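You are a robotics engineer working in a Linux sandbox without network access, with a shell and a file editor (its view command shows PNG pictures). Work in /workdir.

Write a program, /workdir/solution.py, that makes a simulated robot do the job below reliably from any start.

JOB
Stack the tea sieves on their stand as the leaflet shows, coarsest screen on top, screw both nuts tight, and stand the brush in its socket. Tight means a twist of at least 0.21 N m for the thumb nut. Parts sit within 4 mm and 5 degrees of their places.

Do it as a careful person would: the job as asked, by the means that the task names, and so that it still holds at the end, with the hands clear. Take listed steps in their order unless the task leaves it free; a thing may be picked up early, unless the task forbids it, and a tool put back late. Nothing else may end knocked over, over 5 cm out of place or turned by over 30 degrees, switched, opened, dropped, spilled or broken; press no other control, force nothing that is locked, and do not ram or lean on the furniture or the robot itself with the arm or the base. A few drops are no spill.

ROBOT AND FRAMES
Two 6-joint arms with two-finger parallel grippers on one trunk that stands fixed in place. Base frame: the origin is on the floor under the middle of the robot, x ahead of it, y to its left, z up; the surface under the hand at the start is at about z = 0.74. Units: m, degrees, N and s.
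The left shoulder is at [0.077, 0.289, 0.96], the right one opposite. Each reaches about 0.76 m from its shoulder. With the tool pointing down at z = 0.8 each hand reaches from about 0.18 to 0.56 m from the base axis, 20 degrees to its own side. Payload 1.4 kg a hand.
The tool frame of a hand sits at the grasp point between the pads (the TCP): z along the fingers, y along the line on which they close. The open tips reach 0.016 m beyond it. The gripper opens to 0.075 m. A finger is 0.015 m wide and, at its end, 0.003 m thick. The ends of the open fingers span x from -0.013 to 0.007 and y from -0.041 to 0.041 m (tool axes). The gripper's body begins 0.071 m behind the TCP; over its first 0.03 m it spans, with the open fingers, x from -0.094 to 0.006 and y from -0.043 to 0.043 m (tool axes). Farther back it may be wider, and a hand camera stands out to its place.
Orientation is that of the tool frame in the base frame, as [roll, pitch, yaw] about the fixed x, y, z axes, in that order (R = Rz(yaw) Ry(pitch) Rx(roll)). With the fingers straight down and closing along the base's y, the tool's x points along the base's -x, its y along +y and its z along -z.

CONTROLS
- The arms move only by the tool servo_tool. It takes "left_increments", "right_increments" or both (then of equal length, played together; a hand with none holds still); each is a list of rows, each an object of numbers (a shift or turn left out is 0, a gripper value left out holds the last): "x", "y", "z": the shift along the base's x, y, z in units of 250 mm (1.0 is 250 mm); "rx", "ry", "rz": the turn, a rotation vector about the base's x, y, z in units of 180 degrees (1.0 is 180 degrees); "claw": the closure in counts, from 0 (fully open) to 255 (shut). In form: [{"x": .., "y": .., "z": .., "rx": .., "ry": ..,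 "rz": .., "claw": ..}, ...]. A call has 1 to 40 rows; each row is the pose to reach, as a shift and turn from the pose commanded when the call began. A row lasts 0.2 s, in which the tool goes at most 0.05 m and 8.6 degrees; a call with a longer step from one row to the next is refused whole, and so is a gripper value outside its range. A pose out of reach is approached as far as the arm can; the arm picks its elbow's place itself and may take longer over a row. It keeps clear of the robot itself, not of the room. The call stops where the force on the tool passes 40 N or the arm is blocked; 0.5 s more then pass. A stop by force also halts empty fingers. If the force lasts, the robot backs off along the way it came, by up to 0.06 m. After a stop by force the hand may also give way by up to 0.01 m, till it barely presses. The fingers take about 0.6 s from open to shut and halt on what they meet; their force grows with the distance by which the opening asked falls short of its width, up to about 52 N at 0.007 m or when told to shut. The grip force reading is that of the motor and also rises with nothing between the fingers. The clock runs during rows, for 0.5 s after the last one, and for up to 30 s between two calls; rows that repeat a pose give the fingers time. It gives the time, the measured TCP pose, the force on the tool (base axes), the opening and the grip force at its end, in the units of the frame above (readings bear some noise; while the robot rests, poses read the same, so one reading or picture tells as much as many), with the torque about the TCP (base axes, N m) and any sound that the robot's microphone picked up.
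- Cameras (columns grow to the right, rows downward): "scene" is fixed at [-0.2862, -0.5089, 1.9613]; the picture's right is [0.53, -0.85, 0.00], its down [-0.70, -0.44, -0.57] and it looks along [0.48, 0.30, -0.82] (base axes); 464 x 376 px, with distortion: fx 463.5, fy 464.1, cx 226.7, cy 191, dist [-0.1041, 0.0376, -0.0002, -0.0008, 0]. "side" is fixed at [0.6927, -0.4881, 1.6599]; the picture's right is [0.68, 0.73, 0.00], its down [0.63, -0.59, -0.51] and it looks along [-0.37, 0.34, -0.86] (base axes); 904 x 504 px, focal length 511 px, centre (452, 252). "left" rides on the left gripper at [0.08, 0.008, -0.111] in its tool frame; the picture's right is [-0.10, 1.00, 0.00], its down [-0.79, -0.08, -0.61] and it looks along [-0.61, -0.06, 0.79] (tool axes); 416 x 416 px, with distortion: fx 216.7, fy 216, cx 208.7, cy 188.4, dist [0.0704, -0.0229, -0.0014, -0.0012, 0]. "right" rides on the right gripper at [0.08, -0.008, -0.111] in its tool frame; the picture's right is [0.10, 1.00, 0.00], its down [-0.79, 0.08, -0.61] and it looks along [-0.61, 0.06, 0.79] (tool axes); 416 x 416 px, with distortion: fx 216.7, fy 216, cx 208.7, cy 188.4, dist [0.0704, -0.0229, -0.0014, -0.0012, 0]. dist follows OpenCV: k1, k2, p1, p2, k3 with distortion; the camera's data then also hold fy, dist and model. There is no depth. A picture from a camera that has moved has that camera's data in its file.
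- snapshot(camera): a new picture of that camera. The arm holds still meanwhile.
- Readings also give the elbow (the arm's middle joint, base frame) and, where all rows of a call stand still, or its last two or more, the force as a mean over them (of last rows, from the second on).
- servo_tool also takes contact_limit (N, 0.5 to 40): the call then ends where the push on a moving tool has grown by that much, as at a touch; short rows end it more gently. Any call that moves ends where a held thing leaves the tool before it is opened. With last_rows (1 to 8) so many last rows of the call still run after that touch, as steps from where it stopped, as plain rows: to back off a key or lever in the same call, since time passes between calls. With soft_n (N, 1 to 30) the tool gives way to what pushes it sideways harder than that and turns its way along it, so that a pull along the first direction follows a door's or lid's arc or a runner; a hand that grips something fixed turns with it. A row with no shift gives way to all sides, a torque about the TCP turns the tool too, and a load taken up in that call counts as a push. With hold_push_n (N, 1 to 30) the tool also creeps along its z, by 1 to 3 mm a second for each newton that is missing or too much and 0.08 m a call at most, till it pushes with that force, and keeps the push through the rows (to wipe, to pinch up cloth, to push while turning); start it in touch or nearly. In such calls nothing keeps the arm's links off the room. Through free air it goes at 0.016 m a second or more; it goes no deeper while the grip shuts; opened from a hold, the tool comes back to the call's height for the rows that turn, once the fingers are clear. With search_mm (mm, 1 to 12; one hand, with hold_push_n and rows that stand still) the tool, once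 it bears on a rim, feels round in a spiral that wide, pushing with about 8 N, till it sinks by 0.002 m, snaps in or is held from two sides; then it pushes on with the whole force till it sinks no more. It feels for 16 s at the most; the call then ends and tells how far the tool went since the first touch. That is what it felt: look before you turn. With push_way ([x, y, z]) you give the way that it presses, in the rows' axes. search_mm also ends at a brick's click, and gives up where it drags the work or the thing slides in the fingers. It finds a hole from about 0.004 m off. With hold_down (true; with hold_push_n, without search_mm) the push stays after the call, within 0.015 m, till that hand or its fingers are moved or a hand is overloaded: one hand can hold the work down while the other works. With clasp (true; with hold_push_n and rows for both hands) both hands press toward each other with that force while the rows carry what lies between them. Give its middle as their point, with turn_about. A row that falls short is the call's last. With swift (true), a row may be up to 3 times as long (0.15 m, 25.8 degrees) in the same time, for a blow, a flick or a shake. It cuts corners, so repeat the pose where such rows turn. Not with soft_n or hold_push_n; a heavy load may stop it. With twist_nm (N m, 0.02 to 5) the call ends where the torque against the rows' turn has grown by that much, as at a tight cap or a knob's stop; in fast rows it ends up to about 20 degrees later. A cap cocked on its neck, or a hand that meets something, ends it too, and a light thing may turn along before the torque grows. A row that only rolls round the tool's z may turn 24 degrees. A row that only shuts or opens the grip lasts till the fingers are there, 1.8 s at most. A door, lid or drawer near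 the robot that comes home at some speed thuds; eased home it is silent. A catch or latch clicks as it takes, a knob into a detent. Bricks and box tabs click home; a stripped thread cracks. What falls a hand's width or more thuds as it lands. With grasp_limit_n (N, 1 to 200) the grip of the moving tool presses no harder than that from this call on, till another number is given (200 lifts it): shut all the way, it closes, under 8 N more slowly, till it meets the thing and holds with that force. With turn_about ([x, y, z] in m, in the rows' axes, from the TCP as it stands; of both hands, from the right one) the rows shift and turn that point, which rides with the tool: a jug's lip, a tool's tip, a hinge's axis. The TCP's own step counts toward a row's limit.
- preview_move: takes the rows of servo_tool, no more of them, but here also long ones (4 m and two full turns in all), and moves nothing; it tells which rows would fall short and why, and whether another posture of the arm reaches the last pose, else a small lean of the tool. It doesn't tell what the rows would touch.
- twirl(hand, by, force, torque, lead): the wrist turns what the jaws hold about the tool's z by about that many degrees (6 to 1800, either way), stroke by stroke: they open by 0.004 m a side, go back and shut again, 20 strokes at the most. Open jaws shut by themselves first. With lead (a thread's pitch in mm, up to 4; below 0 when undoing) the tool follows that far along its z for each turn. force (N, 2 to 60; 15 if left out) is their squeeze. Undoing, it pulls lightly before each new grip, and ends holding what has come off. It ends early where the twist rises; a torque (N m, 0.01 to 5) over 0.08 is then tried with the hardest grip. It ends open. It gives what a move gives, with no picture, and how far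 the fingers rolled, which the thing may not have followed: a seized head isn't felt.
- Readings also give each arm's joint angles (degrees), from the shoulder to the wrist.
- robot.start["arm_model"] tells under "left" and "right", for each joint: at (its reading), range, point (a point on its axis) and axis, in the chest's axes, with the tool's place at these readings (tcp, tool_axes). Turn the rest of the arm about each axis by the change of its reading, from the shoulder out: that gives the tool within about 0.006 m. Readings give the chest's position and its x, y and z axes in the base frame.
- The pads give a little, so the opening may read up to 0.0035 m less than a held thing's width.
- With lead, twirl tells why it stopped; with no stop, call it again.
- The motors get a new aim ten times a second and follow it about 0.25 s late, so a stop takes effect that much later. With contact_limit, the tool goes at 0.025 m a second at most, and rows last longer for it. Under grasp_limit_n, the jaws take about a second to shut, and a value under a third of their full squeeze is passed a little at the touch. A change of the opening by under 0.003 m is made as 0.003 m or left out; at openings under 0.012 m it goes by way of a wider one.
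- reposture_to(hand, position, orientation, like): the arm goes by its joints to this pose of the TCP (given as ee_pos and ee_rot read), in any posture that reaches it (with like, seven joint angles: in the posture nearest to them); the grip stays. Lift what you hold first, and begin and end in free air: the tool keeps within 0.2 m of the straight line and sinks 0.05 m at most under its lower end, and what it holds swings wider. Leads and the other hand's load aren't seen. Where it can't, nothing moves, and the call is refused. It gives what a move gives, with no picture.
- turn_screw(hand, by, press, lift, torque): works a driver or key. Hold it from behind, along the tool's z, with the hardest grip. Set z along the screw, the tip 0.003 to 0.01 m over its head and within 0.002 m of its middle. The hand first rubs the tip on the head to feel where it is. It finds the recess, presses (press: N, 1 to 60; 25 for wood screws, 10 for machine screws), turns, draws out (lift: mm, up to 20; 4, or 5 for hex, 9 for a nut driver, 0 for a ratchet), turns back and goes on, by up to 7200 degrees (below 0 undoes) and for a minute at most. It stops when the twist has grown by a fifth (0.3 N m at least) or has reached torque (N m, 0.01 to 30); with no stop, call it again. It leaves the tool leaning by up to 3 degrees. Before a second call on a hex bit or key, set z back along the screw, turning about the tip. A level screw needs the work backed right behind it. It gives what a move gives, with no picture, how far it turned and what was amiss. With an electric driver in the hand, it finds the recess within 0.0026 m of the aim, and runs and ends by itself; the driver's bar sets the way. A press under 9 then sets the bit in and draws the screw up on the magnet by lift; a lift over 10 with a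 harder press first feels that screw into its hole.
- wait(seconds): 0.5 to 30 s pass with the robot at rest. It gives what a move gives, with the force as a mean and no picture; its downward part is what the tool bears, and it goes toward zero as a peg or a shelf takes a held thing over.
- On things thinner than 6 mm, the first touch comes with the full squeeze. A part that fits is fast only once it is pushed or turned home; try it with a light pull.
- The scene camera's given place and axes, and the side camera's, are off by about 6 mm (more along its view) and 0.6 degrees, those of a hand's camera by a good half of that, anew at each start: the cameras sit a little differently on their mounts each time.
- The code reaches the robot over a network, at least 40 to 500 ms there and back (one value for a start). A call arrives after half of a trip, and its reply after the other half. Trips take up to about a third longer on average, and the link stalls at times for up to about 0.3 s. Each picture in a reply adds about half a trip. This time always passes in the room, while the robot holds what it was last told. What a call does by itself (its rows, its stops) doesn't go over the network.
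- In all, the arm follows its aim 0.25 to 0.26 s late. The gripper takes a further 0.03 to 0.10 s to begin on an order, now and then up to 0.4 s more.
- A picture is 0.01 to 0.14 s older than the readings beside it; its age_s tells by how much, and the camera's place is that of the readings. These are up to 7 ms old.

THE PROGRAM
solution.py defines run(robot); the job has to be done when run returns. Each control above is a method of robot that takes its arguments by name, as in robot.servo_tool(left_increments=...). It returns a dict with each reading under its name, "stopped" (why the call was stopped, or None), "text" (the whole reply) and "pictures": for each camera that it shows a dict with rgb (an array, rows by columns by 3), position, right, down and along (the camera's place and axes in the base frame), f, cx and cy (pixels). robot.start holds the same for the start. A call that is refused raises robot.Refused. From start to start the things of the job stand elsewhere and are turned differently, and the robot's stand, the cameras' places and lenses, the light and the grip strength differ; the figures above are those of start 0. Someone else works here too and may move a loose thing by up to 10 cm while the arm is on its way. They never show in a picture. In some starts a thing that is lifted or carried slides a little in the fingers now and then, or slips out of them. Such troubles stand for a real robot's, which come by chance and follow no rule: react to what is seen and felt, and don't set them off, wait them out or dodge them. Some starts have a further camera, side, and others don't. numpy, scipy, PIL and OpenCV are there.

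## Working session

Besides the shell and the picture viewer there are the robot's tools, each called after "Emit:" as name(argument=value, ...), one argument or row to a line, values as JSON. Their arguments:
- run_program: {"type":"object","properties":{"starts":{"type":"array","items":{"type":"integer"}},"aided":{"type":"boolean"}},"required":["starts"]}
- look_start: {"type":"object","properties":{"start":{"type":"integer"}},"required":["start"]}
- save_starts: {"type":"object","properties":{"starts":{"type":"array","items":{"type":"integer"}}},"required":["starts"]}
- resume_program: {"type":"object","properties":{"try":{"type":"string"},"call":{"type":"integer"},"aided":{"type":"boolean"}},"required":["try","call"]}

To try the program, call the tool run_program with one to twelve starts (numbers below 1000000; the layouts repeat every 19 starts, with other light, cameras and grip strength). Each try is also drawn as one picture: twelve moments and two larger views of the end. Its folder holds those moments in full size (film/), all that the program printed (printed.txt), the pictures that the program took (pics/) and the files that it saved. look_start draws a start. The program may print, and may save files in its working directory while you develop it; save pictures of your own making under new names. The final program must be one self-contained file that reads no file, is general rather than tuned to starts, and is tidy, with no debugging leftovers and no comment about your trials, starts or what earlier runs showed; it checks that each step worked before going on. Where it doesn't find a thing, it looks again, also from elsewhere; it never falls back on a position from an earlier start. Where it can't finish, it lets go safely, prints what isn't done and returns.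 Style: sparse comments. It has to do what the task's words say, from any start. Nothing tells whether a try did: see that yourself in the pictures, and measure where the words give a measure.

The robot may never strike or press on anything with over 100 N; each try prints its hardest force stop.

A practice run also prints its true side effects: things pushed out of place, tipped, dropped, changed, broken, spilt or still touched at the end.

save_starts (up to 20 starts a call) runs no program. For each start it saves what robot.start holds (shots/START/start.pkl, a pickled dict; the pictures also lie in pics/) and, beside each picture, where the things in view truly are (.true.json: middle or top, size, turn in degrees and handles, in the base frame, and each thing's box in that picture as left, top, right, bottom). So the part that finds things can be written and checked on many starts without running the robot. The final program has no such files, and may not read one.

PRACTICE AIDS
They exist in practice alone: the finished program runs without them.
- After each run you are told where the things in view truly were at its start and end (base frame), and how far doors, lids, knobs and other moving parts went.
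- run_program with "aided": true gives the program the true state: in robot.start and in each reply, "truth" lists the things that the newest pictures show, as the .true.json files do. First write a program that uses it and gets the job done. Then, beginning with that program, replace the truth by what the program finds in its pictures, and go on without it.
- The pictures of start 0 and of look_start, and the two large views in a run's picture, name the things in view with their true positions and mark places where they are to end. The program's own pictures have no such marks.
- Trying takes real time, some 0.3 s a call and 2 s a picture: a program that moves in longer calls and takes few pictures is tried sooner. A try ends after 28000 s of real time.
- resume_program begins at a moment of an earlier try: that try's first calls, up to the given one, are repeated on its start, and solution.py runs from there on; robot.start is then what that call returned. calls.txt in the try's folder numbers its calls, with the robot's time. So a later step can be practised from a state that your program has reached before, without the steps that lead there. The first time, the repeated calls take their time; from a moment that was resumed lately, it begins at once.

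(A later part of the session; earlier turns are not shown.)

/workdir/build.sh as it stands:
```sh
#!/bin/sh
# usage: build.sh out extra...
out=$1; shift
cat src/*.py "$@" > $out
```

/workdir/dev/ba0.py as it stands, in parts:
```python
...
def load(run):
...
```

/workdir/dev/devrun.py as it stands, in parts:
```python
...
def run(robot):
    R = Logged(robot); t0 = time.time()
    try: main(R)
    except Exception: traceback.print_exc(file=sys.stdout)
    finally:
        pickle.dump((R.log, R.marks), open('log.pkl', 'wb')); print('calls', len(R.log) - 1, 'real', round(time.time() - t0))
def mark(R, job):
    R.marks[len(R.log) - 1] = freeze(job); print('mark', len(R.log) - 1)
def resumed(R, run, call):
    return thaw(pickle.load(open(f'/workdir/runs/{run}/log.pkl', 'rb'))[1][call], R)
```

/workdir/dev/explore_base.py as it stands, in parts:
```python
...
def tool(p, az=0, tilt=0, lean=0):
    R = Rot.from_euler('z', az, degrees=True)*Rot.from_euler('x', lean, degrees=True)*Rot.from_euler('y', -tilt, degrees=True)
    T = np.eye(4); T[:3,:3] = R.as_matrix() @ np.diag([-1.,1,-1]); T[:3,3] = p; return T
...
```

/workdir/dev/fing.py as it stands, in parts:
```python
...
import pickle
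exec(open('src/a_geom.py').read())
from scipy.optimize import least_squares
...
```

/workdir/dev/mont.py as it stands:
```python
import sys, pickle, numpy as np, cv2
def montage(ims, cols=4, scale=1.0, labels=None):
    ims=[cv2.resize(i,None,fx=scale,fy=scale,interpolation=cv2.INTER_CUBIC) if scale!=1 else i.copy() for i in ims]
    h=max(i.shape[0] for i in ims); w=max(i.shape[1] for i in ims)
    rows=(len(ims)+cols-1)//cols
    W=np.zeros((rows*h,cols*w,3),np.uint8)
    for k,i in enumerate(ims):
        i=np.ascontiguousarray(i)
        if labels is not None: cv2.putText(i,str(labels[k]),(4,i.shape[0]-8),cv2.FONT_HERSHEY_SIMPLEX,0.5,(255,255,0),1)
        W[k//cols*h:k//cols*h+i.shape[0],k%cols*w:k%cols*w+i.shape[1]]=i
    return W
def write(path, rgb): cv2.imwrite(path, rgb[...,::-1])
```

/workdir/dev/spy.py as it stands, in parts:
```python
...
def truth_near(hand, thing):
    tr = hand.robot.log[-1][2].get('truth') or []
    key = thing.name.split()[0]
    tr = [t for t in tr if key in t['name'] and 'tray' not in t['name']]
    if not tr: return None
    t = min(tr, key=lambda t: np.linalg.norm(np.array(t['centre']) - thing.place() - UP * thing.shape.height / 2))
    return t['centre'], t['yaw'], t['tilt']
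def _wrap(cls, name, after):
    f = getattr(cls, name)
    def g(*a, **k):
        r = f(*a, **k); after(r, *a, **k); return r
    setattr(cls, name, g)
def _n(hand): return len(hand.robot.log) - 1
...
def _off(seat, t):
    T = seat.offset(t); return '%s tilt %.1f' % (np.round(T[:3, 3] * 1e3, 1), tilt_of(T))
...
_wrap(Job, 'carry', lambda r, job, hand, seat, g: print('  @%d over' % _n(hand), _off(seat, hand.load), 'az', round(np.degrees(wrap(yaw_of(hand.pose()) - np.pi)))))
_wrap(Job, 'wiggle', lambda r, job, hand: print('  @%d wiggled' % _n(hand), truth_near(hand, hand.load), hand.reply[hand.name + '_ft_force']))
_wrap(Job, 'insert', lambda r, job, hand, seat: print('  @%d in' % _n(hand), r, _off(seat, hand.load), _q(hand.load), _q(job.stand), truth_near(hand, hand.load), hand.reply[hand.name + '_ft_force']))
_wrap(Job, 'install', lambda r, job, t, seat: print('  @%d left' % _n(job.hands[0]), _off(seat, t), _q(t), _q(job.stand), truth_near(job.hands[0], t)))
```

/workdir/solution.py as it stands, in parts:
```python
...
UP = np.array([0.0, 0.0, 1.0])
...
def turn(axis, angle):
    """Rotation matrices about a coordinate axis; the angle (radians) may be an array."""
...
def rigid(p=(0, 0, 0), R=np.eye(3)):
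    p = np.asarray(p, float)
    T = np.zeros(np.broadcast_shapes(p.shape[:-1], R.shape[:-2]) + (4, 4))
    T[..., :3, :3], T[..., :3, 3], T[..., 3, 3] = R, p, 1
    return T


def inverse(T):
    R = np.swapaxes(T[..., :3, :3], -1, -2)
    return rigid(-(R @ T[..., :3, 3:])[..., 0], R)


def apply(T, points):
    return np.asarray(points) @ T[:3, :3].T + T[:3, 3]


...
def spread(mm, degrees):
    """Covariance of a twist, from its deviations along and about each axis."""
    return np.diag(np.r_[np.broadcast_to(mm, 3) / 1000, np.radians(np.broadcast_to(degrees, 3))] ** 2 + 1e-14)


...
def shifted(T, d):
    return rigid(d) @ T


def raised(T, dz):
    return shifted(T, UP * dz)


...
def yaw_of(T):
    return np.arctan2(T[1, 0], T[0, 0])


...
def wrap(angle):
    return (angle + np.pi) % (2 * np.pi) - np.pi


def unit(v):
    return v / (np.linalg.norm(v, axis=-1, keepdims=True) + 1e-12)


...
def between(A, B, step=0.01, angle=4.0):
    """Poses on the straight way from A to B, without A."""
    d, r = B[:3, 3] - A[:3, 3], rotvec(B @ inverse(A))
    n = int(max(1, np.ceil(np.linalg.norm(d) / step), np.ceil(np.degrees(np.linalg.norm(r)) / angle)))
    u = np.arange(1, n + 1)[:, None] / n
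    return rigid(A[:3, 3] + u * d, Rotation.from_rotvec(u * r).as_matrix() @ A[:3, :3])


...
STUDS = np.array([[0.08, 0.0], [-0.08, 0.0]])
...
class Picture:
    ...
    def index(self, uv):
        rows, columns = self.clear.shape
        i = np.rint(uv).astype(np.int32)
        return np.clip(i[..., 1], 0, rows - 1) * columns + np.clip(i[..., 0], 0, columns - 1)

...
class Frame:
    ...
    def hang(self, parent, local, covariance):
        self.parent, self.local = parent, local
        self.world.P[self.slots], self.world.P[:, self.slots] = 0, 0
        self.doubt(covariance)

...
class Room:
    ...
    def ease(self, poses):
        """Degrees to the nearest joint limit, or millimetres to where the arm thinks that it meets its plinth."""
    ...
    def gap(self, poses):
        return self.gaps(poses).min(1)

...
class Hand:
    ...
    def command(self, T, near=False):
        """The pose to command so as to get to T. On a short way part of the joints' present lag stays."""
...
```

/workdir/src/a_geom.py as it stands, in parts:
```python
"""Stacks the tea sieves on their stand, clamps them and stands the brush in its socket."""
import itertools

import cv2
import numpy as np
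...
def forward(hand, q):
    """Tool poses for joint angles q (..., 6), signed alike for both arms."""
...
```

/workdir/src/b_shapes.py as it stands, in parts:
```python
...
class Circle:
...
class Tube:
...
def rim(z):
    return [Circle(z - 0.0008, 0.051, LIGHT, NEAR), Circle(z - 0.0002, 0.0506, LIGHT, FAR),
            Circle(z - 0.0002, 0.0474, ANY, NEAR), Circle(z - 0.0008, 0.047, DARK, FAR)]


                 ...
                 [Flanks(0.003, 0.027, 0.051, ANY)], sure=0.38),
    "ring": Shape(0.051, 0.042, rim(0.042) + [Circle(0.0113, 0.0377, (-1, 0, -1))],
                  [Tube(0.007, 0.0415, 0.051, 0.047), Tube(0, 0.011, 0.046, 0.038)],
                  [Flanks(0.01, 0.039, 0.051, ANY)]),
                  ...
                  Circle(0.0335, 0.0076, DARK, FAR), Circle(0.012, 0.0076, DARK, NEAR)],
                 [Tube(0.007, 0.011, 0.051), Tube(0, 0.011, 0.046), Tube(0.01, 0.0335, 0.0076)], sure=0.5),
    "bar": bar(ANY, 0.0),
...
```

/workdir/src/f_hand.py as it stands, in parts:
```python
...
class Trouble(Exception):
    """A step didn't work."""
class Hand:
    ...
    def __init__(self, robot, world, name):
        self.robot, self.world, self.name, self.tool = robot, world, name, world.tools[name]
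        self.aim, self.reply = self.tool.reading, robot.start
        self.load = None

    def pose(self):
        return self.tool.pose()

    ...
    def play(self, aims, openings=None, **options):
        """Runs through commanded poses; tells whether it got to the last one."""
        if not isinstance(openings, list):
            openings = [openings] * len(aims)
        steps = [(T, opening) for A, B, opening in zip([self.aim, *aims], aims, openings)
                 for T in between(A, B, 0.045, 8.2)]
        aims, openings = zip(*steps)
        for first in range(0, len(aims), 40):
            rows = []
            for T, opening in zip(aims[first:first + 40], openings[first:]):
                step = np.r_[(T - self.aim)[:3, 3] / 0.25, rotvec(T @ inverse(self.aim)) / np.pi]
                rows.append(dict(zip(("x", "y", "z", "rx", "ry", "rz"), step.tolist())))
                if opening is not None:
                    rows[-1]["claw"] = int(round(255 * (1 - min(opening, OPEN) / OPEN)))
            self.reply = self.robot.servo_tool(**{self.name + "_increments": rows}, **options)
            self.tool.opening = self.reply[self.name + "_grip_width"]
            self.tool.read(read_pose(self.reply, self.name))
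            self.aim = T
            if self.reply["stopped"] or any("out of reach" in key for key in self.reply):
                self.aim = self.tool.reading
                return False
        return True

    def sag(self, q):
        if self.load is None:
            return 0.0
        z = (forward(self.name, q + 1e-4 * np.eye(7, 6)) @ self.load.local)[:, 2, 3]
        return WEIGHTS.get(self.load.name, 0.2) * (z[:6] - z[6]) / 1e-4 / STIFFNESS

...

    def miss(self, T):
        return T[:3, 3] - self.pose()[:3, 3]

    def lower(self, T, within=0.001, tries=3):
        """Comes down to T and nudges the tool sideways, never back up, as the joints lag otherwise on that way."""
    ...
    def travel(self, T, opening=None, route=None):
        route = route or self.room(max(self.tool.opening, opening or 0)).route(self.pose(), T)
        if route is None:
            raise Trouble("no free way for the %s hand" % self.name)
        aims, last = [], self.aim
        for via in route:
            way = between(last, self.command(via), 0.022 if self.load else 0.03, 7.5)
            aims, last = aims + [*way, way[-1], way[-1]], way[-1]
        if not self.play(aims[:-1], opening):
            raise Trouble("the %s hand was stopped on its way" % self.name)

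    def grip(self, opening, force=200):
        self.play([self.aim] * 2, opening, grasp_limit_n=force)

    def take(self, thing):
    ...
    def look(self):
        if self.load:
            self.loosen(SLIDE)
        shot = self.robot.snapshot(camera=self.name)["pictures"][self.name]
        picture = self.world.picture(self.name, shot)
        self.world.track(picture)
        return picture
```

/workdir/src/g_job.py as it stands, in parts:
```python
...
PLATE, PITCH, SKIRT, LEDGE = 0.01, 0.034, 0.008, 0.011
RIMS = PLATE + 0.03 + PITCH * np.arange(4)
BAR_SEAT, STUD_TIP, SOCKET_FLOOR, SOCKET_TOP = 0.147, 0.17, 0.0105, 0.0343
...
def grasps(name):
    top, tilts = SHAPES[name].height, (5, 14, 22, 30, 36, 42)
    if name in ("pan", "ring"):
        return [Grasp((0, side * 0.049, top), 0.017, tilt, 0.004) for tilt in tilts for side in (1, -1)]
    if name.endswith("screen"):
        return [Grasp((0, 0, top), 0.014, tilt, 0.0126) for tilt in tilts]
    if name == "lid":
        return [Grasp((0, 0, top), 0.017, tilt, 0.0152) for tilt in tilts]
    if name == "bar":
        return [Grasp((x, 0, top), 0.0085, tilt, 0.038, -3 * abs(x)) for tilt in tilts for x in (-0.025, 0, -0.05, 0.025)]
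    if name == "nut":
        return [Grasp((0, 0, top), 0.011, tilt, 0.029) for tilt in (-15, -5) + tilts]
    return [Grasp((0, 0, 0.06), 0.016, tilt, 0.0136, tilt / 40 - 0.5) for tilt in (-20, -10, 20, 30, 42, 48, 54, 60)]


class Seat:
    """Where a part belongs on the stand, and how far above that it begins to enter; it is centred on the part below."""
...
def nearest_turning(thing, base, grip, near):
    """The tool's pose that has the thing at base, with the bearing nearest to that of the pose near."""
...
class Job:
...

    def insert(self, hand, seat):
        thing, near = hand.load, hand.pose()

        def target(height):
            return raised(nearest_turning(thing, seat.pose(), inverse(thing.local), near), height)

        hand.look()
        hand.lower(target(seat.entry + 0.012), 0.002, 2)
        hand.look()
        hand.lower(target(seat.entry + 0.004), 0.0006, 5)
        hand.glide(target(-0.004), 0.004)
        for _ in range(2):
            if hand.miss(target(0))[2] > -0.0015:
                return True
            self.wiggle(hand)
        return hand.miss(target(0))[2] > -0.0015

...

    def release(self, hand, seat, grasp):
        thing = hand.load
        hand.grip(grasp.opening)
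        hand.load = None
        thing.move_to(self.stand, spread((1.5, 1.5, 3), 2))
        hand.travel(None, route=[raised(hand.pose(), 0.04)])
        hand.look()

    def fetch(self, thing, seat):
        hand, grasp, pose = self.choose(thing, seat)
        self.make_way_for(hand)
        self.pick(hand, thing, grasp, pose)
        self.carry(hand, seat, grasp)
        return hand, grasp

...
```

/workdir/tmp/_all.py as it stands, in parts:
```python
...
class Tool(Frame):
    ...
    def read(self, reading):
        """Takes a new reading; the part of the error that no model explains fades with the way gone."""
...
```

```bash
cd /workdir
python - <<'E'
import re
p='src/f_hand.py'; s=open(p).read()
s=s.replace('''        self.aim, self.reply = self.tool.reading, robot.start
        self.load = None
''','''        self.aim, self.reply = self.tool.reading, robot.start
        self.load, self.astray = None, False
''')
s=s.replace('''            self.aim = T
            if self.reply["stopped"] or any("out of reach" in key for key in self.reply):
                self.aim = self.tool.reading
                return False
        return True
''','''            self.aim = T
            short = " ".join(str(text) for key, text in self.reply.items() if "out of reach" in key)
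            if self.reply["stopped"] or short:
                row = re.match(r"row (\\d+).*short by 0\\.00?[012]? m", short)
                self.aim = self.tool.reading.copy()
                if row and not self.reply["stopped"]:
                    self.aim[:3, 3] = aims[first + int(row.group(1)) - 1][:3, 3]
                self.astray = self.astray or bool(short)
                return False
        return True
''')
s=s.replace('''        if not self.play(aims[:-1], opening):
            raise Trouble("the %s hand was stopped on its way" % self.name)
''','''        if not self.play(aims[:-1], opening):
            raise Trouble("the %s hand was stopped on its way" % self.name)
        if self.astray:
            # After a row that fell short, only a reading in free air tells the commanded pose.
            self.aim, self.astray = forward(self.name, self.tool.parent.q + self.sag(self.tool.parent.q)), False
''')
open(p,'w').write(s)
p='src/a_geom.py'; s=open(p).read()
s=s.replace('import itertools\n','import itertools\nimport re\n')
open(p,'w').write(s)
p='src/b_shapes.py'; s=open(p).read()
s=s.replace("rim(0.042) + [Circle(0.0113, 0.0377","rim(0.042) + [Circle(0.011, 0.0377").replace("Tube(0.007, 0.0415, 0.051, 0.047)","Tube(0.008, 0.0415, 0.051, 0.047)").replace("Tube(0.007, 0.011, 0.051)","Tube(0.008, 0.011, 0.051)")
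open(p,'w').write(s)
E
cat dev/lib.py; cat dev/t7.py; cat runs/009_start0/printed.txt | tail -50
```

```text
import glob,os,sys,pickle,time
sys.path.insert(0,'/workdir/dev')
from mont import montage, write
open('/workdir/tmp/_all.py','w').write(''.join(open(f).read() for f in sorted(glob.glob('/workdir/src/*.py'))))
exec(compile(open('/workdir/tmp/_all.py').read(),'/workdir/tmp/_all.py','exec'))
np.set_printoptions(precision=2,suppress=True,linewidth=170)
NAME={'sieve stand':'stand','catch pan':'pan','sieve ring':'ring','sieve lid':'lid','clamp bar':'bar','thumb nut':'nut','screen brush':'brush'}
def truths(tr):
    return [(NAME.get(t['name'],t['name']),rigid([*t['centre'][:2],t['foot_top_z'][0]],turn(2,np.radians(t['yaw'])))) for t in tr if NAME.get(t['name'],t['name']) in SHAPES]
def overlay(w,pic,rgb,s=2,things=None,rows=280,gamma=.7):
    im=cv2.resize((255*(rgb/255)**gamma).astype(np.uint8),None,fx=s,fy=s,interpolation=cv2.INTER_CUBIC)
    cs,_=cv2.findContours(pic.clear,cv2.RETR_LIST,cv2.CHAIN_APPROX_SIMPLE)
    cv2.drawContours(im,[(c*s).astype(np.int32) for c in cs],-1,(255,0,255),1)
    for t in things or w.known():
        T=w.relation(pic,t)[0]; m=w.marks(pic,t,T)
        for p in pic.project(apply(T,m[:,:3])): cv2.circle(im,tuple(np.round(((p+.5)*s-.5)*8).astype(int)),5,(0,255,255),-1,cv2.LINE_AA,3)
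    return im[:int(rows*s)]
exec(open('/workdir/dev/lib.py').read())
import json
class Rb: pass
def fake(s):
    st=pickle.load(open(f'shots/{s}/start.pkl','rb')); r=Rb(); r.start=st; job=Job(r); w=job.world
    tr={}
    for f in glob.glob(f'shots/{s}/pics/*.true.json'):
        d=json.load(open(f)); d=d if isinstance(d,list) else d['things']
        for t in d: tr[(t['name'],round(t['centre'][0],2),round(t['centre'][1],2))]=t
    tr=truths(tr.values())
    for t in w.things:
        names=[n for n,T in tr]
        if t.name in names: t.hang(None,tr.pop(names.index(t.name))[1],spread(1,1)); t.known=t.ever=True; w.back=max(w.back,t.place()[0]+.09)
    return job,w
az=lambda T: round(np.degrees(wrap(yaw_of(T)-np.pi)))
if __name__=='__main__':
  for s in map(int,sys.argv[1:]):
    job,w=fake(s); t0=time.time(); out=[]; T=w.things
    steps=list(job.steps())+[(T[10+k],Seat(w.stand,.159,.011,STUDS[k])) for k in (0,1)]+[(T[12],Seat(w.stand,SOCKET_FLOOR,SOCKET_TOP-SOCKET_FLOOR,SOCKET))]
    for t,seat in steps:
        if t.known:
            hand,g,pose=job.choose(t,seat)
            if hand is None: out.append(t.name.upper()+':NONE')
            else:
                r0=hand.room(g.opening).route(view_pose(hand,PARK),raised(pose,.04))
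                t.shape=SHAPES[t.name]; t.hang(hand.tool,inverse(g.pose),spread(1,1)); hand.load=t
                poses,worth=job.options(hand,t,seat.pose(),g.pose,g.opening,np.linspace(0,seat.entry+.025,3))
                t1=time.time()
                for n,k in enumerate(np.argsort(-worth)[:6]):
                    r=hand.room(g.width).route(raised(pose,.035),raised(poses[k],seat.entry+.025)) if worth[k]>0 else None
                    if r: break
                out.append(f"{t.name.split()[0]}:{hand.name[0]}{round(180-tilt_of(g.pose))}/{az(pose)}>{az(poses[k])} w{worth[k]:.1f} r{len(r0) if r0 else 'NONE'},{len(r) if r else 'NONE'}{'(%d)'%n if n else ''}"+(' %.0fs'%(time.time()-t1) if time.time()-t1>3 else ''))
                hand.load=None
        t.shape=SHAPES[t.name]; t.hang(w.stand,seat.local,spread(1,1))
    print('==',s,round(time.time()-t0),'s',' | '.join(out),flush=True)
  @54 wiggled ([0.465, 0.01, 0.793], 49.0, 1) [-2.1, 1.2, -1.1]
  @54 in True [ 0.2  1.1 -0.9] tilt 0.4 0.73 0.92 ([0.465, 0.01, 0.793], 49.0, 1) [-2.1, 1.2, -1.1]
  @57 left [ 1.2  1.1 -1. ] tilt 0.2 0.91 0.78 ([0.465, 0.01, 0.793], 49.0, 0)
mark 57
fine screen ('right', [-5.0, 0.0, 25.0], 22, 'az', -15)
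  @66 held 0.0118 0.96  tilt 0.4 [-0.3, -0.3, -2.3]
  @67 over [ 0.2 -2.9 58.2] tilt 0.6 az 7
  @77 in True [-0.6  0.4 -1. ] tilt 0.4 0.84 0.88 ([0.467, 0.01, 0.795], 111.0, 0) [1.4, 1.6, 2.2]
  @80 left [ 0.2  1.7 -1.5] tilt 0.5 0.78 0.86 ([0.467, 0.01, 0.795], 111.0, 0)
mark 80
ring ('left', [-6.0, -49.0, 39.0], 30, 'az', 23)
  @89 held 0.0045 0.84  tilt 0.6 [-0.4, 0.7, -2.4]
  @90 over [-1.8 -3.8 33.2] tilt 0.5 az -63
  @97 in True [-0.1  1.1 -2.1] tilt 0.1 0.81 0.90 ([0.466, 0.01, 0.827], 7.0, 0) [-0.6, -0.2, 0.1]
  @100 left [ 0.3  1.7 -2. ] tilt 0.1 0.90 0.86 ([0.466, 0.01, 0.827], 7.0, 0)
mark 100
medium screen ('right', [-5.0, 0.0, 25.0], 22, 'az', 6)
  @109 held 0.0118 0.80  tilt 0.3 [0.3, -0.8, -1.2]
  @110 over [ 0.4 -0.8 58.2] tilt 0.3 az 7
  @115 in True [-0.6  0.4 -1.3] tilt 0.2 0.80 0.89 ([0.468, 0.011, 0.83], 110.0, 1) [0.5, -0.4, 0.5]
  @118 left [-1.1  2.2 -3. ] tilt 0.3 0.98 0.90 ([0.468, 0.011, 0.829], 110.0, 0)
mark 118
ring ('left', [-5.0, 49.0, 40.0], 22, 'az', -14)
  @127 held 0.0034 0.98  tilt 0.3 [2.9, 0.8, -2.1]
  @128 over [-0.1 -2.4 34. ] tilt 0.4 az -42
  @138 in True [ 0.8 -0.   0.7] tilt 0.0 0.78 0.88 ([0.466, 0.011, 0.865], 62.0, 0) [1.2, 0.1, -0.2]
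  @141 left [ 0.2  0.7 -3. ] tilt 0.3 0.86 0.89 ([0.466, 0.011, 0.861], 62.0, 0)
mark 141
coarse screen ('right', [-5.0, 0.0, 25.0], 22, 'az', 4)
  @150 held 0.0118 0.87  tilt 0.2 [0.1, 1.4, -1.8]
  @151 over [ 0.7 -0.8 57.1] tilt 0.3 az 37
  @157 in True [-1.6  0.4 -1.9] tilt 0.4 0.84 0.89 ([0.468, 0.012, 0.865], 161.0, 1) [1.5, 0.6, 0.5]
  @160 left [-1.4  1.4 -3.2] tilt 0.5 0.88 0.95 ([0.468, 0.012, 0.863], 161.0, 0)
mark 160
lid ('right', [-5.0, 0.0, 32.0], 22, 'az', -16)
  @169 held 0.0153 0.94  tilt 0.1 [6.3, -1.5, -2.4]
  @170 over [-1.  -1.6 34.8] tilt 0.5 az 37
  @178 wiggled ([0.467, 0.011, 0.896], 141.0, 0) [-3.3, -2.5, -2.0]
  @178 in True [-0.7  0.5  1.3] tilt 0.5 0.94 0.94 ([0.467, 0.011, 0.896], 141.0, 0) [-3.3, -2.5, -2.0]
  @181 left [ 0.6  0.  -2.9] tilt 0.3 0.95 0.90 ([0.466, 0.01, 0.891], 141.0, 0)
mark 181
bar ('right', [-7.0, 0.0, 16.0], 30, 'az', 87)
  @190 held 0.037 0.89 [ 1.2 -0.   0.5] tilt 0.4 [4.1, 2.3, -2.6]
  @191 over [-0.1 -2.8 47.2] tilt 0.2 az 87
  @199 wiggled ([0.473, 0.017, 0.915], -93.0, 3) [-3.9, -1.9, 2.9]
  @200 wiggled ([0.475, 0.019, 0.916], -92.0, 3) [-3.7, -2.5, 2.1]
  @200 in False [-9.6  8.  19.9] tilt 4.3 0.87 - ([0.475, 0.019, 0.916], -92.0, 3) [-3.7, -2.5, 2.1]
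  @203 left [-5.6  3.7 10.3] tilt 2.5 0.36! - ([0.489, 0.018, 0.905], -92.0, 90)
mark 203
calls 203 real 565
```

```bash
cd /workdir; python - <<'E'
p='src/g_job.py'; s=open(p).read()
a=s.index('    def insert(self'); b=s.index('    def release(self')
s=s[:a]+'''    def peep(self, hand):
        """Looks past the load from both sides, as it hides its seat from straight above."""
        over, room = hand.pose(), hand.room()
        for side in (1, -1):
            aside = shifted(over, side * over[:3, 1] * (0.02 + min(hand.load.shape.radius, 0.02)))
            way = between(over, aside)
            if room.ease(way).min() > 1 and room.gap(way).min() > min(0.006, room.gap(over[None])[0] - 0.001):
                hand.travel(None, route=[aside])
                hand.look()
        hand.travel(None, route=[over])

    def insert(self, hand, seat):
        """Sets the load lightly on its seat's mouth and draws it across till it drops in."""
        thing, near = hand.load, hand.pose()

        def target(height, off=0.0):
            return shifted(nearest_turning(thing, seat.pose(), inverse(thing.local), near), off + UP * height)

        def depth():
            return seat.entry + hand.miss(target(0))[2]

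        for attempt in range(8):
            way = turn(2, yaw_of(near) + 1.1 * (attempt - 1))[:, 0]
            off = -0.002 * way * (attempt > 0)
            hand.look()
            hand.lower(target(seat.entry + 0.012, off), 0.002, 2)
            hand.look()
            hand.lower(target(seat.entry + 0.004, off), 0.0007, 4)
            hand.nudge(UP * (depth() - 0.007))
            self.note("touch", hand, seat)
            if depth() < 0.0035:
                way = way if attempt else unit(hand.miss(target(0)) * (1, 1, 0))
                pressed, before = hand.aim, hand.pose()
                hand.nudge(0.009 * way - 0.001 * UP, 0.002)
                self.note("drag", hand, seat)
                hand.nudge((pressed - hand.aim + (hand.pose() - before) * 0.7)[:3, 3] * (1, 1, 0), 0.003)
                self.note("back", hand, seat)
            if depth() > 0.0035:
                hand.nudge(UP * (depth() - seat.entry - 0.003), 0.004)
                if depth() > seat.entry - 0.002:
                    return
            hand.travel(None, route=[raised(hand.pose(), max(depth(), 0) + 0.012), target(seat.entry + 0.025)])
        raise Trouble("the %s doesn't go into its place" % thing.name)

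    def note(self, *a):
        pass

'''+s[b:]
open(p,'w').write(s)
p='src/f_hand.py'; s=open(p).read()
s=s.replace('''    def miss(self, T):''','''    def nudge(self, shift, step=0.003):
        way = between(self.aim, shifted(self.aim, shift), step)
        return self.play([*way, way[-1]])

    def miss(self, T):''')
open(p,'w').write(s)
p='dev/spy.py'; s=open(p).read()
s=s.replace('''_wrap(Job, 'wiggle', lambda r, job, hand: print('  @%d wiggled' % _n(hand), truth_near(hand, hand.load), hand.reply[hand.name + '_ft_force']))
''','''Job.note = lambda job, what, hand, seat: print('    @%d' % _n(hand), what, _off(seat, hand.load), truth_near(hand, hand.load), hand.reply[hand.name + '_ft_force'])
''')
open(p,'w').write(s)
E
cat > dev/m3.py <<'E'
def main(R):
    np.set_printoptions(precision=1, suppress=True)
    job = resumed(R, '009_start0', 181); t = job.world.things
    for h in job.hands: h.astray = False
    t[8].hang(job.stand, rigid((0, 0, RIMS[3] - SKIRT)), spread(1, 1))
    seat = Seat(job.stand, BAR_SEAT, STUD_TIP - BAR_SEAT)
    hand, grasp = job.fetch(t[9], seat); job.peep(hand); mark(R, job)
    job.insert(hand, seat); job.release(hand, seat, grasp); print(_off(seat, t[9]), truth_near(hand, t[9])); mark(R, job)
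    seat = Seat(job.stand, 0.164, 0.006, STUDS[0]); nut = t[10]
    hand, grasp = job.fetch(nut, seat); job.peep(hand); mark(R, job)
    try: job.insert(hand, seat)
    except Trouble as e: print(e)
    mark(R, job)
E
./build.sh solution.py dev/devrun.py dev/spy.py dev/m3.py; python -c "import ast;ast.parse(open('solution.py').read())"; grep -n "^181\|^180\|^182" runs/009_start0/calls.txt; head -3 runs/009_start0/calls.txt
```

```text
180:180 328.4 s servo_tool
181:181 328.7 s snapshot
182:182 333.8 s servo_tool
1 2.1 s servo_tool
2 2.5 s snapshot
3 9.0 s servo_tool
```

Emit:
resume_program(
  try="009_start0",
  call=181,
  aided=true,
)

```text
start 0: the program ran to its end; ended at 346 s after 8 calls; force stops 0; side effects: none; picture: runs/013_start0/film.png
truly, at the start (base frame, m): sieve stand middle [0.464, 0.011, 0.825], turned -92.0 degrees; catch pan middle [0.451, 0.341, 0.759], turned 90.0 degrees; sieve ring middle [0.319, 0.341, 0.765], turned 90.0 degrees; fine screen middle [0.33, -0.378, 0.756], turned 89.0 degrees; sieve ring middle [0.319, 0.209, 0.765], turned 90.0 degrees; medium screen middle [0.458, -0.255, 0.756], turned 109.0 degrees; sieve ring middle [0.451, 0.209, 0.765], turned 90.0 degrees; coarse screen middle [0.333, -0.252, 0.756], turned 129.0 degrees; sieve lid middle [0.454, -0.38, 0.761], turned 89.0 degrees; clamp bar middle [0.304, -0.043, 0.761], turned -92.0 degrees; screen brush middle [0.245, -0.126, 0.794], turned 88.0 degrees; thumb nut middle [0.252, 0.034, 0.752], turned 88.0 degrees; thumb nut middle [0.25, -0.036, 0.752], turned 88.0 degrees; clamp tray middle [0.279, -0.042, 0.752], turned -92.0 degrees; ring tray middle [0.385, 0.275, 0.746], turned -90.0 degrees; screen tray middle [0.394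, -0.317, 0.746], turned -91.0 degrees
truly, at the end (base frame, m): sieve stand middle [0.464, 0.011, 0.825], turned -92.0 degrees; catch pan middle [0.465, 0.011, 0.765], turned 10.0 degrees; sieve ring middle [0.466, 0.011, 0.827], turned 7.0 degrees; fine screen middle [0.467, 0.01, 0.795], turned 111.0 degrees; sieve ring middle [0.467, 0.01, 0.861], turned 62.0 degrees; medium screen middle [0.468, 0.011, 0.829], turned 110.0 degrees; sieve ring middle [0.465, 0.01, 0.793], turned 49.0 degrees; coarse screen middle [0.468, 0.012, 0.863], turned 161.0 degrees; sieve lid middle [0.466, 0.01, 0.891], turned 141.0 degrees; clamp bar middle [0.303, -0.043, 0.761], turned -92.0 degrees; screen brush middle [0.245, -0.126, 0.794], turned 88.0 degrees; thumb nut middle [0.251, 0.034, 0.752], turned 88.0 degrees; thumb nut middle [0.249, -0.036, 0.752], turned 88.0 degrees; clamp tray middle [0.279, -0.042, 0.752], turned -92.0 degrees; ring tray middle [0.385, 0.275, 0.746], turned -90.0 degrees; screen tray middle [0.394, -0.317, 0.746], turned -91.0 degrees
bar ('left', [-58.0, 0.0, 15.0], 36, 'az', -93)
Traceback (most recent call last):
  File "solution.py", line 1336, in run
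    try: main(R)
         ~~~~^^^
  File "solution.py", line 1375, in main
    hand, grasp = job.fetch(t[9], seat); job.peep(hand); mark(R, job)
                  ~~~~~~~~~^^^^^^^^^^^^
  File "solution.py", line 1302, in fetch
    self.pick(hand, thing, grasp, pose)
    ~~~~~~~~~^^^^^^^^^^^^^^^^^^^^^^^^^^
  File "solution.py", line 1357, in g
    r = f(*a, **k); after(r, *a, **k); return r
  File "solution.py", line 1230, in pick
    hand.travel(None, route=[raised(hand.pose(), 0.035)])
    ~~~~~~~~~~~^^^^^^^^^^^^^^^^^^^^^^^^^^^^^^^^^^^^^^^^^^
  File "solution.py", line 1063, in travel
    raise Trouble("the %s hand was stopped on its way" % self.name)
<run_path>.Trouble: the left hand was stopped on its way
calls 8 real 26
```

```bash
cd /workdir; ls runs | tail -3; cat > dev/calls.py <<'E'
"""calls.py RUN first last: prints the calls of a run."""
import pickle,numpy as np,sys
LOG,M=pickle.load(open(f'/workdir/runs/{sys.argv[1]}/log.pkl','rb'))
a,b=int(sys.argv[2]),int(sys.argv[3])
print('marks',sorted(M))
for k in range(a,min(b+1,len(LOG))):
    n,kw,r=LOG[k]
    key=[x for x in kw if 'increments' in x]
    s=str({x:kw[x] for x in kw if 'increments' not in x} or '')
    if key:
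        rows=kw[key[0]]; h=key[0].split('_')[0]; l=rows[-1]
        s+=f" {h} n={len(rows)} d={np.round([l['x']*250,l['y']*250,l['z']*250],1)} r={np.round([l['rx']*180,l['ry']*180,l['rz']*180],1)} claw={l.get('claw')} pos={r[h+'_ee_pos']} rot={r[h+'_ee_rot']} F={r[h+'_ft_force']} M={r[h+'_wrist_torque']} w={r[h+'_grip_width']}"
    print(k,r.get('t'),n[:5],s,r.get('stopped') or '',*[r[x] for x in r if 'reach' in x or 'sound' in x or 'heard' in x])
E
python dev/calls.py 013_start0 0 10
```

```text
011_start12
012_start12
013_start0
marks []
0 328.7 start  
1 333.4 servo  right n=17 d=[-192.8 -421.4   49.9] r=[ -5.2  10.6 -26.5] claw=None pos=[0.2732, -0.4165, 1.001] rot=[179.3, 9.4, -167.6] F=[3.0, -1.1, 1.9] M=[-0.02, 0.09, -0.07] w=0.0333 
2 337.4 servo  left n=16 d=[  43.8 -390.2 -192.9] r=[-24.7 -18.1 -79.5] claw=65 pos=[0.3107, 0.0261, 0.809] rot=[-174.6, 33.6, 92.4] F=[-2.8, 1.9, 0.4] M=[0.04, 0.01, 0.08] w=0.0554 
3 None snaps {'camera': 'left'} 
4 340.0 servo  left n=5 d=[ -3.1  -2.3 -23.4] r=[ 0.   0.2 -0.6] claw=None pos=[0.3084, 0.0217, 0.7872] rot=[-174.9, 33.9, 91.4] F=[-2.3, 3.7, 2.7] M=[0.04, 0.07, -0.05] w=0.0554 
5 None snaps {'camera': 'left'} 
6 342.4 servo  left n=5 d=[  0.2   2.1 -21.2] r=[0.2 0.2 0.4] claw=None pos=[0.3083, 0.0232, 0.766] rot=[-174.3, 33.6, 91.9] F=[-0.6, 0.6, 0.8] M=[0.04, 0.03, 0.05] w=0.0554 
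7 343.9 servo {'grasp_limit_n': 30} left n=2 d=[0. 0. 0.] r=[0. 0. 0.] claw=255 pos=[0.3083, 0.0227, 0.7655] rot=[-174.6, 33.8, 91.7] F=[-0.4, -0.1, 0.4] M=[0.07, 0.03, 0.0] w=0.0451 
8 345.8 servo  left n=3 d=[ 2.1 -2.3 38.9] r=[-0.6 -0.4 -0.1] claw=None pos=[0.3085, 0.0212, 0.7998] rot=[-174.9, 34.2, 91.5] F=[-3.4, 1.8, 0.1] M=[0.01, -0.02, 0.05] w=0.0078 stopped in row 3 (left hand): the held thing left the tool; the commanded pose is now the measured one
```

```bash
cd /workdir; python - <<'E'
import pickle,cv2,numpy as np
LOG,M=pickle.load(open('runs/013_start0/log.pkl','rb'))
ims=[cv2.resize((255*(LOG[k][2]['pictures']['left']['rgb'][:300]/255)**.7).astype(np.uint8),None,fx=2,fy=2,interpolation=cv2.INTER_CUBIC) for k in (3,5)]
cv2.imwrite('tmp/a.png',np.hstack(ims)[...,::-1])
print([t for t in LOG[7][2]['truth'] if 'clamp' in t['name']])
E
```

```text
[{'name': 'clamp bar', 'centre': [0.304, -0.043, 0.761], 'size': [0.192, 0.038, 0.01], 'yaw': -92.0, 'tilt': 0, 'foot_top_z': [0.756, 0.766]}, {'name': 'clamp tray', 'centre': [0.278, -0.042, 0.752], 'size': [0.225, 0.115, 0.024], 'yaw': -92.0, 'tilt': 0, 'foot_top_z': [0.74, 0.764]}]
```

View /workdir/tmp/a.png

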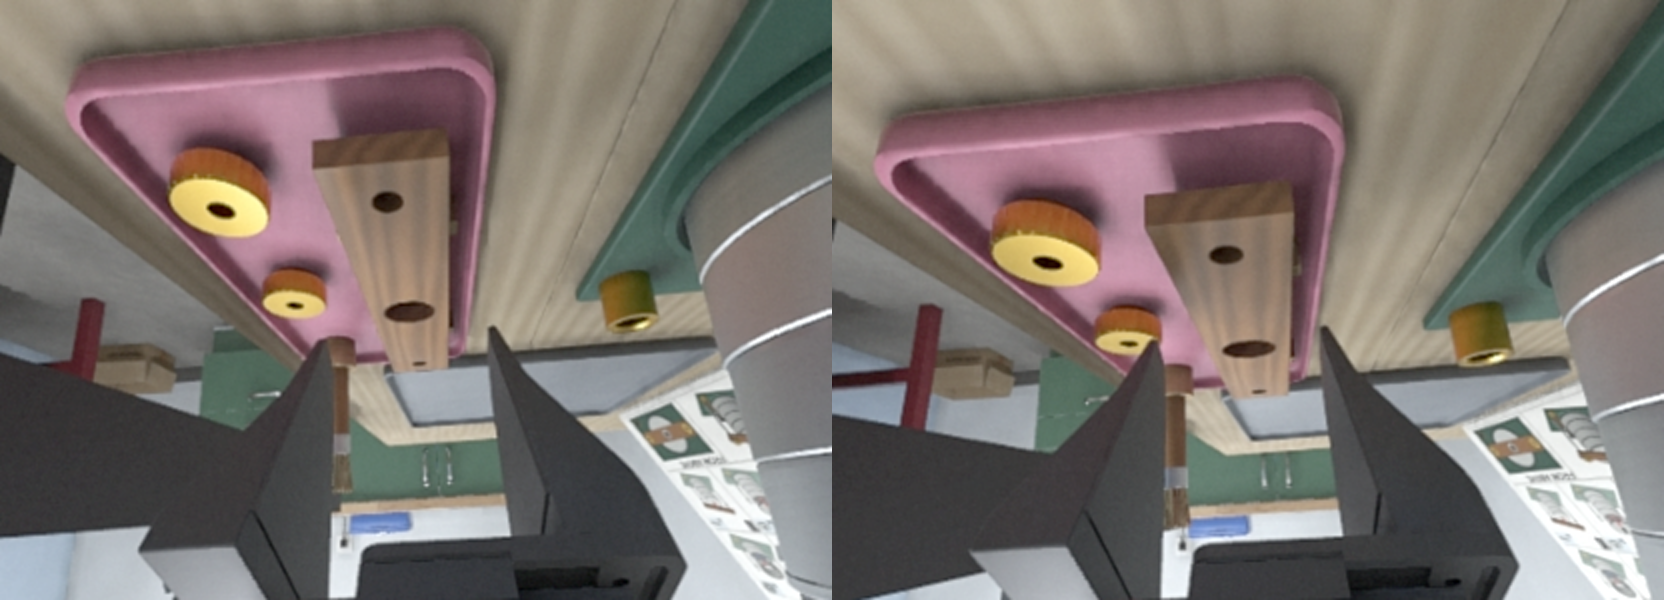

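```bash
cd /workdir
sed -i 's/for x in (-0.025, 0, -0.05, 0.025)\]/for x in (-0.02, 0, 0.025)]/' src/g_job.py; ./build.sh solution.py dev/devrun.py dev/spy.py dev/m3.py
```

```text
(no output)
```

Emit:
resume_program(
  try="009_start0",
  call=181,
  aided=true,
)

```text
start 0: the program ran to its end; ended at 435 s after 69 calls; force stops 0; side effects: sieve nut1 is still touched; picture: runs/014_start0/film.png
truly, at the start (base frame, m): sieve stand middle [0.464, 0.011, 0.825], turned -92.0 degrees; catch pan middle [0.451, 0.341, 0.759], turned 90.0 degrees; sieve ring middle [0.319, 0.341, 0.765], turned 90.0 degrees; fine screen middle [0.33, -0.378, 0.756], turned 89.0 degrees; sieve ring middle [0.319, 0.209, 0.765], turned 90.0 degrees; medium screen middle [0.458, -0.255, 0.756], turned 109.0 degrees; sieve ring middle [0.451, 0.209, 0.765], turned 90.0 degrees; coarse screen middle [0.333, -0.252, 0.756], turned 129.0 degrees; sieve lid middle [0.454, -0.38, 0.761], turned 89.0 degrees; clamp bar middle [0.304, -0.043, 0.761], turned -92.0 degrees; screen brush middle [0.245, -0.126, 0.794], turned 88.0 degrees; thumb nut middle [0.252, 0.034, 0.752], turned 88.0 degrees; thumb nut middle [0.25, -0.036, 0.752], turned 88.0 degrees; clamp tray middle [0.279, -0.042, 0.752], turned -92.0 degrees; ring tray middle [0.385, 0.275, 0.746], turned -90.0 degrees; screen tray middle [0.394, -0.317, 0.746], turned -91.0 degrees
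truly, at the end (base frame, m): sieve stand middle [0.464, 0.011, 0.825], turned -92.0 degrees; catch pan middle [0.465, 0.011, 0.765], turned 10.0 degrees; sieve ring middle [0.466, 0.011, 0.827], turned 6.0 degrees; sieve ring middle [0.466, 0.01, 0.861], turned 62.0 degrees; sieve ring middle [0.465, 0.01, 0.793], turned 49.0 degrees; sieve lid middle [0.466, 0.01, 0.891], turned 141.0 degrees; clamp bar middle [0.463, 0.012, 0.891], turned -92.0 degrees; screen brush middle [0.247, -0.128, 0.794], turned 88.0 degrees; thumb nut middle [0.253, 0.032, 0.752], turned 88.0 degrees; thumb nut middle [0.461, -0.069, 0.911], turned 120.0 degrees; clamp tray middle [0.281, -0.044, 0.752], turned -92.0 degrees; screen tray middle [0.394, -0.317, 0.746], turned -91.0 degrees; sieve leaflet middle [0.671, -0.302, 0.873], turned -96.0 degrees; ring tray middle [0.385, 0.275, 0.746], turned -90.0 degrees
bar ('right', [-25.0, 0.0, 17.0], 22, 'az', 87)
  @9 held 0.0375 0.88 [ 0.7 -0.1 -1.3] tilt 0.3 [0.3, 0.2, -0.8]
  @10 over [ 0.3 -3.1 49.2] tilt 0.3 az 87
mark 13
    @21 touch [-0.8  0.6 22.5] tilt 0.4 ([0.467, 0.011, 0.915], -92.0, 0) [1.0, -0.5, 2.9]
    @22 drag [ 1.3  1.3 23.5] tilt 2.3 ([0.466, 0.011, 0.915], -92.0, 2) [9.6, 6.9, 3.9]
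    @23 back [-0.1  1.1 22.7] tilt 1.2 ([0.467, 0.011, 0.915], -92.0, 1) [-3.9, -1.9, -0.8]
    @29 touch [-1.7 -0.1 21.3] tilt 0.5 ([0.466, 0.012, 0.913], -92.0, 1) [4.0, 1.4, 2.4]
    @30 drag [ 1.7 -0.3 17.3] tilt 0.9 ([0.464, 0.01, 0.909], -92.0, 1) [2.9, 3.8, 0.5]
    @31 back [-0.5 -0.5 21. ] tilt 1.0 ([0.465, 0.011, 0.913], -92.0, 2) [-2.7, -1.1, -1.4]
    @39 touch [-1.2 -2.6 15.3] tilt 0.3 ([0.463, 0.012, 0.907], -92.0, 0) [11.4, 6.3, 2.7]
  @40 in None [-0.3 -1.6 -0.4] tilt 0.1 0.92 0.81 ([0.463, 0.012, 0.892], -92.0, 0) [4.6, 2.7, 2.9]
[-1.3 -0.8  0.9] tilt 3.0 ([0.463, 0.012, 0.891], -92.0, 0)
mark 43
nut ('left', [-7.0, 0.0, 19.0], 30, 'az', -70)
  @54 held 0.0286 0.87  tilt 0.8 [-0.3, -0.1, -1.3]
  @55 over [ 4.1  3.4 38. ] tilt 1.1 az -43
mark 60
    @66 touch [0.1 0.4 4.7] tilt 0.5 ([0.462, -0.069, 0.917], 118.0, 1) [1.0, -1.1, 1.9]
    @67 drag [ 0.4 -2.1  0.1] tilt 1.5 ([0.461, -0.069, 0.911], 120.0, 0) [8.5, -6.3, 0.3]
    @68 back [ 0.2 -1.5 -0.2] tilt 0.6 ([0.461, -0.069, 0.911], 120.0, 0) [-2.7, 1.6, -1.2]
  @69 in None [ 0.3 -1.6 -0.3] tilt 0.6 0.79 0.91 ([0.461, -0.069, 0.911], 120.0, 0) [-0.9, 1.3, 1.4]
mark 69
calls 69 real 279
```

```bash
cd /workdir; cat > dev/m4.py <<'E'
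def main(R):
    np.set_printoptions(precision=2, suppress=True)
    job = resumed(R, '014_start0', 69); t = job.world.things; nut = t[10]
    hand = [h for h in job.hands if h.load][0]; h = hand.name
    grip = inverse(nut.local); T0 = hand.pose()
    axis = apply(job.stand.pose(), [*STUDS[0], 0])
    def at(a, z):
        base = rigid(axis + UP * z, turn(2, yaw_of(nut0) + np.radians(a)))
        return base @ grip
    nut0 = nut.pose()
    A = np.arange(-120, 121, 10); room = hand.room(0.045, without=(nut,)); hand.load = None; room = hand.room(0.045, without=(nut,)); hand.load = nut
    P = np.array([at(a, .16) for a in A]); print(np.c_[A, room.ease(P), room.gap(P) * 1e3].round(0).T)
    ok = A[(room.ease(P) > 3) & (room.gap(P) > 0.001)]; lo, hi = max(ok.min(), -50), min(ok.max(), 50); print(lo, hi)
    def tell(w):
        tr = hand.reply['truth']; n = [x for x in tr if 'nut' in x['name'] and x['centre'][2] > .85]
        print(w, hand.reply['t'], [(x['centre'], x['yaw'], x['tilt']) for x in n], 'az %.0f' % np.degrees(wrap(yaw_of(hand.pose()) - yaw_of(T0))), np.round(((hand.pose() @ inverse(grip))[:3, 3] - axis) * 1e3, 1), hand.reply[h + '_ft_force'], hand.reply[h + '_wrist_torque'], hand.tool.opening, hand.reply['stopped'], [(x['centre'][:2], x['yaw']) for x in tr if 'stand' in x['name']], [hand.reply[k] for k in hand.reply if 'sound' in k or 'hear' in k])
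    arc = lambda a, b, z: [hand.command(at(x, z)) for x in np.linspace(a, b, int(abs(b - a) / 7.5) + 2)[1:]]
    z = .157
    hand.play([hand.command(at(0, z))] * 2); tell('press')
    hand.play(arc(0, lo, z)); tell('first')
    for k in range(7):
        z = np.clip((hand.pose() @ inverse(grip))[2, 3] - axis[2], .157, .165)
        hand.grip(0.042); hand.load = None; tell('  open')
        hand.play(arc(lo, hi, z)); tell('  back')
        hand.grip(0, 15); tell('  shut'); hand.play(arc(hi, lo, z - .002)); tell('turn')
        mark(R, job)
E
./build.sh solution.py dev/devrun.py dev/spy.py dev/m4.py; tail -2 runs/014_start0/calls.txt
```

```text
249 433.5 s servo_tool
250 434.8 s servo_tool
```

Emit:
resume_program(
  try="014_start0",
  call=250,
  aided=true,
)

```text
start 0: the program ran to its end; ended at 506 s after 30 calls; force stops 0; side effects: sieve nut1 is still touched; picture: runs/015_start0/film.png
truly, at the start (base frame, m): sieve stand middle [0.464, 0.011, 0.825], turned -92.0 degrees; catch pan middle [0.451, 0.341, 0.759], turned 90.0 degrees; sieve ring middle [0.319, 0.341, 0.765], turned 90.0 degrees; fine screen middle [0.33, -0.378, 0.756], turned 89.0 degrees; sieve ring middle [0.319, 0.209, 0.765], turned 90.0 degrees; medium screen middle [0.458, -0.255, 0.756], turned 109.0 degrees; sieve ring middle [0.451, 0.209, 0.765], turned 90.0 degrees; coarse screen middle [0.333, -0.252, 0.756], turned 129.0 degrees; sieve lid middle [0.454, -0.38, 0.761], turned 89.0 degrees; clamp bar middle [0.304, -0.043, 0.761], turned -92.0 degrees; screen brush middle [0.245, -0.126, 0.794], turned 88.0 degrees; thumb nut middle [0.252, 0.034, 0.752], turned 88.0 degrees; thumb nut middle [0.25, -0.036, 0.752], turned 88.0 degrees; clamp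 tray middle [0.279, -0.042, 0.752], turned -92.0 degrees; ring tray middle [0.385, 0.275, 0.746], turned -90.0 degrees; screen tray middle [0.394, -0.317, 0.746], turned -91.0 degrees
truly, at the end (base frame, m): sieve stand middle [0.464, 0.011, 0.825], turned -92.0 degrees; catch pan middle [0.465, 0.011, 0.765], turned 10.0 degrees; sieve ring middle [0.466, 0.011, 0.827], turned 6.0 degrees; sieve ring middle [0.466, 0.01, 0.861], turned 62.0 degrees; sieve ring middle [0.465, 0.01, 0.793], turned 49.0 degrees; sieve lid middle [0.466, 0.01, 0.891], turned 141.0 degrees; clamp bar middle [0.463, 0.012, 0.891], turned -92.0 degrees; screen brush middle [0.247, -0.128, 0.794], turned 88.0 degrees; thumb nut middle [0.253, 0.032, 0.752], turned 88.0 degrees; thumb nut middle [0.461, -0.069, 0.909], turned -112.0 degrees; clamp tray middle [0.281, -0.044, 0.752], turned -92.0 degrees; screen tray middle [0.394, -0.317, 0.746], turned -91.0 degrees; sieve leaflet middle [0.671, -0.302, 0.873], turned -96.0 degrees; ring tray middle [0.385, 0.275, 0.746], turned -90.0 degrees
14
  open 468.5 [([0.461, -0.069, 0.91], -156.0, 0)] az -40 [ -0.4   0.  160.7] [-2.5, 1.5, -0.8] [0.03, -0.01, 0.07] 0.0418 None [([0.464, 0.011], -92.0)] []
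  back 471.5 [([0.461, -0.069, 0.91], -156.0, 0)] az 40 [  0.8   1.2 162. ] [-4.4, 5.3, -1.7] [-0.04, -0.01, -0.09] 0.0418 None [([0.464, 0.011], -92.0)] []
  shut 473.5 [([0.461, -0.069, 0.91], -156.0, 0)] az 40 [  0.7   0.8 161. ] [1.7, -2.0, 1.1] [0.07, 0.07, 0.02] 0.0294 None [([0.464, 0.011], -92.0)] []
turn 476.6 [([0.461, -0.069, 0.91], 125.0, 0)] az -40 [ -0.7  -0.3 159.7] [9.2, -6.4, 2.6] [0.11, 0.2, 0.06] 0.0294 None [([0.464, 0.011], -92.0)] []
mark 18
  open 478.0 [([0.461, -0.069, 0.91], 125.0, 0)] az -40 [ -0.2   0.1 159.8] [1.8, -1.1, 0.7] [0.02, 0.01, 0.04] 0.0424 None [([0.464, 0.011], -92.0)] []
  back 481.0 [([0.461, -0.069, 0.91], 125.0, 0)] az 40 [ -0.7   1.6 161.6] [-9.3, 11.8, -3.6] [-0.02, -0.05, -0.1] 0.0424 None [([0.464, 0.011], -92.0)] []
  shut 483.2 [([0.461, -0.069, 0.91], 125.0, 0)] az 40 [ -0.1   0.9 162.3] [-0.8, 2.4, 0.4] [-0.02, 0.03, -0.06] 0.0293 None [([0.464, 0.011], -92.0)] []
turn 486.4 [([0.461, -0.069, 0.91], 47.0, 0)] az -39 [  0.6   1.4 162.3] [5.2, -4.3, 0.5] [0.05, 0.03, 0.18] 0.0293 None [([0.464, 0.011], -92.0)] []
mark 22
  open 487.8 [([0.461, -0.069, 0.91], 47.0, 0)] az -39 [ -0.5   0.6 159.7] [0.7, -1.0, 1.3] [0.06, 0.05, 0.06] 0.0421 None [([0.464, 0.011], -92.0)] []
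  back 490.9 [([0.461, -0.069, 0.91], 47.0, 0)] az 40 [  0.    0.2 164. ] [-8.8, 11.1, -3.7] [-0.1, 0.05, -0.09] 0.0421 None [([0.464, 0.011], -92.0)] []
  shut 493.0 [([0.461, -0.069, 0.91], 47.0, 0)] az 40 [  0.3   0.4 163.6] [-0.4, 0.1, 1.2] [0.0, 0.02, 0.02] 0.0291 None [([0.464, 0.011], -92.0)] []
turn 496.1 [([0.461, -0.069, 0.91], -33.0, 0)] az -40 [  0.4   0.2 163.4] [0.4, -0.1, 1.2] [0.0, 0.0, 0.14] 0.0291 None [([0.464, 0.011], -92.0)] []
mark 26
  open 497.6 [([0.461, -0.069, 0.91], -33.0, 0)] az -39 [ -0.8   0.9 162.6] [-1.5, 0.8, -0.6] [0.08, -0.03, 0.09] 0.0421 None [([0.464, 0.011], -92.0)] []
  back 500.6 [([0.461, -0.069, 0.91], -33.0, 0)] az 40 [  0.3   0.8 165.6] [8.6, -8.6, 2.6] [0.02, 0.09, -0.11] 0.0421 None [([0.464, 0.011], -92.0)] []
  shut 503.0 [([0.461, -0.069, 0.91], -33.0, 0)] az 40 [  1.2   0.5 165.1] [-2.3, 3.2, 0.6] [-0.09, -0.05, 0.01] 0.0294 None [([0.464, 0.011], -92.0)] []
turn 506.0 [([0.461, -0.069, 0.909], -112.0, 0)] az -39 [  0.5  -0.1 164.6] [-2.3, 1.0, 0.1] [0.0, 0.04, 0.1] 0.0295 None [([0.464, 0.011], -92.0)] []
mark 30
calls 30 real 238
```

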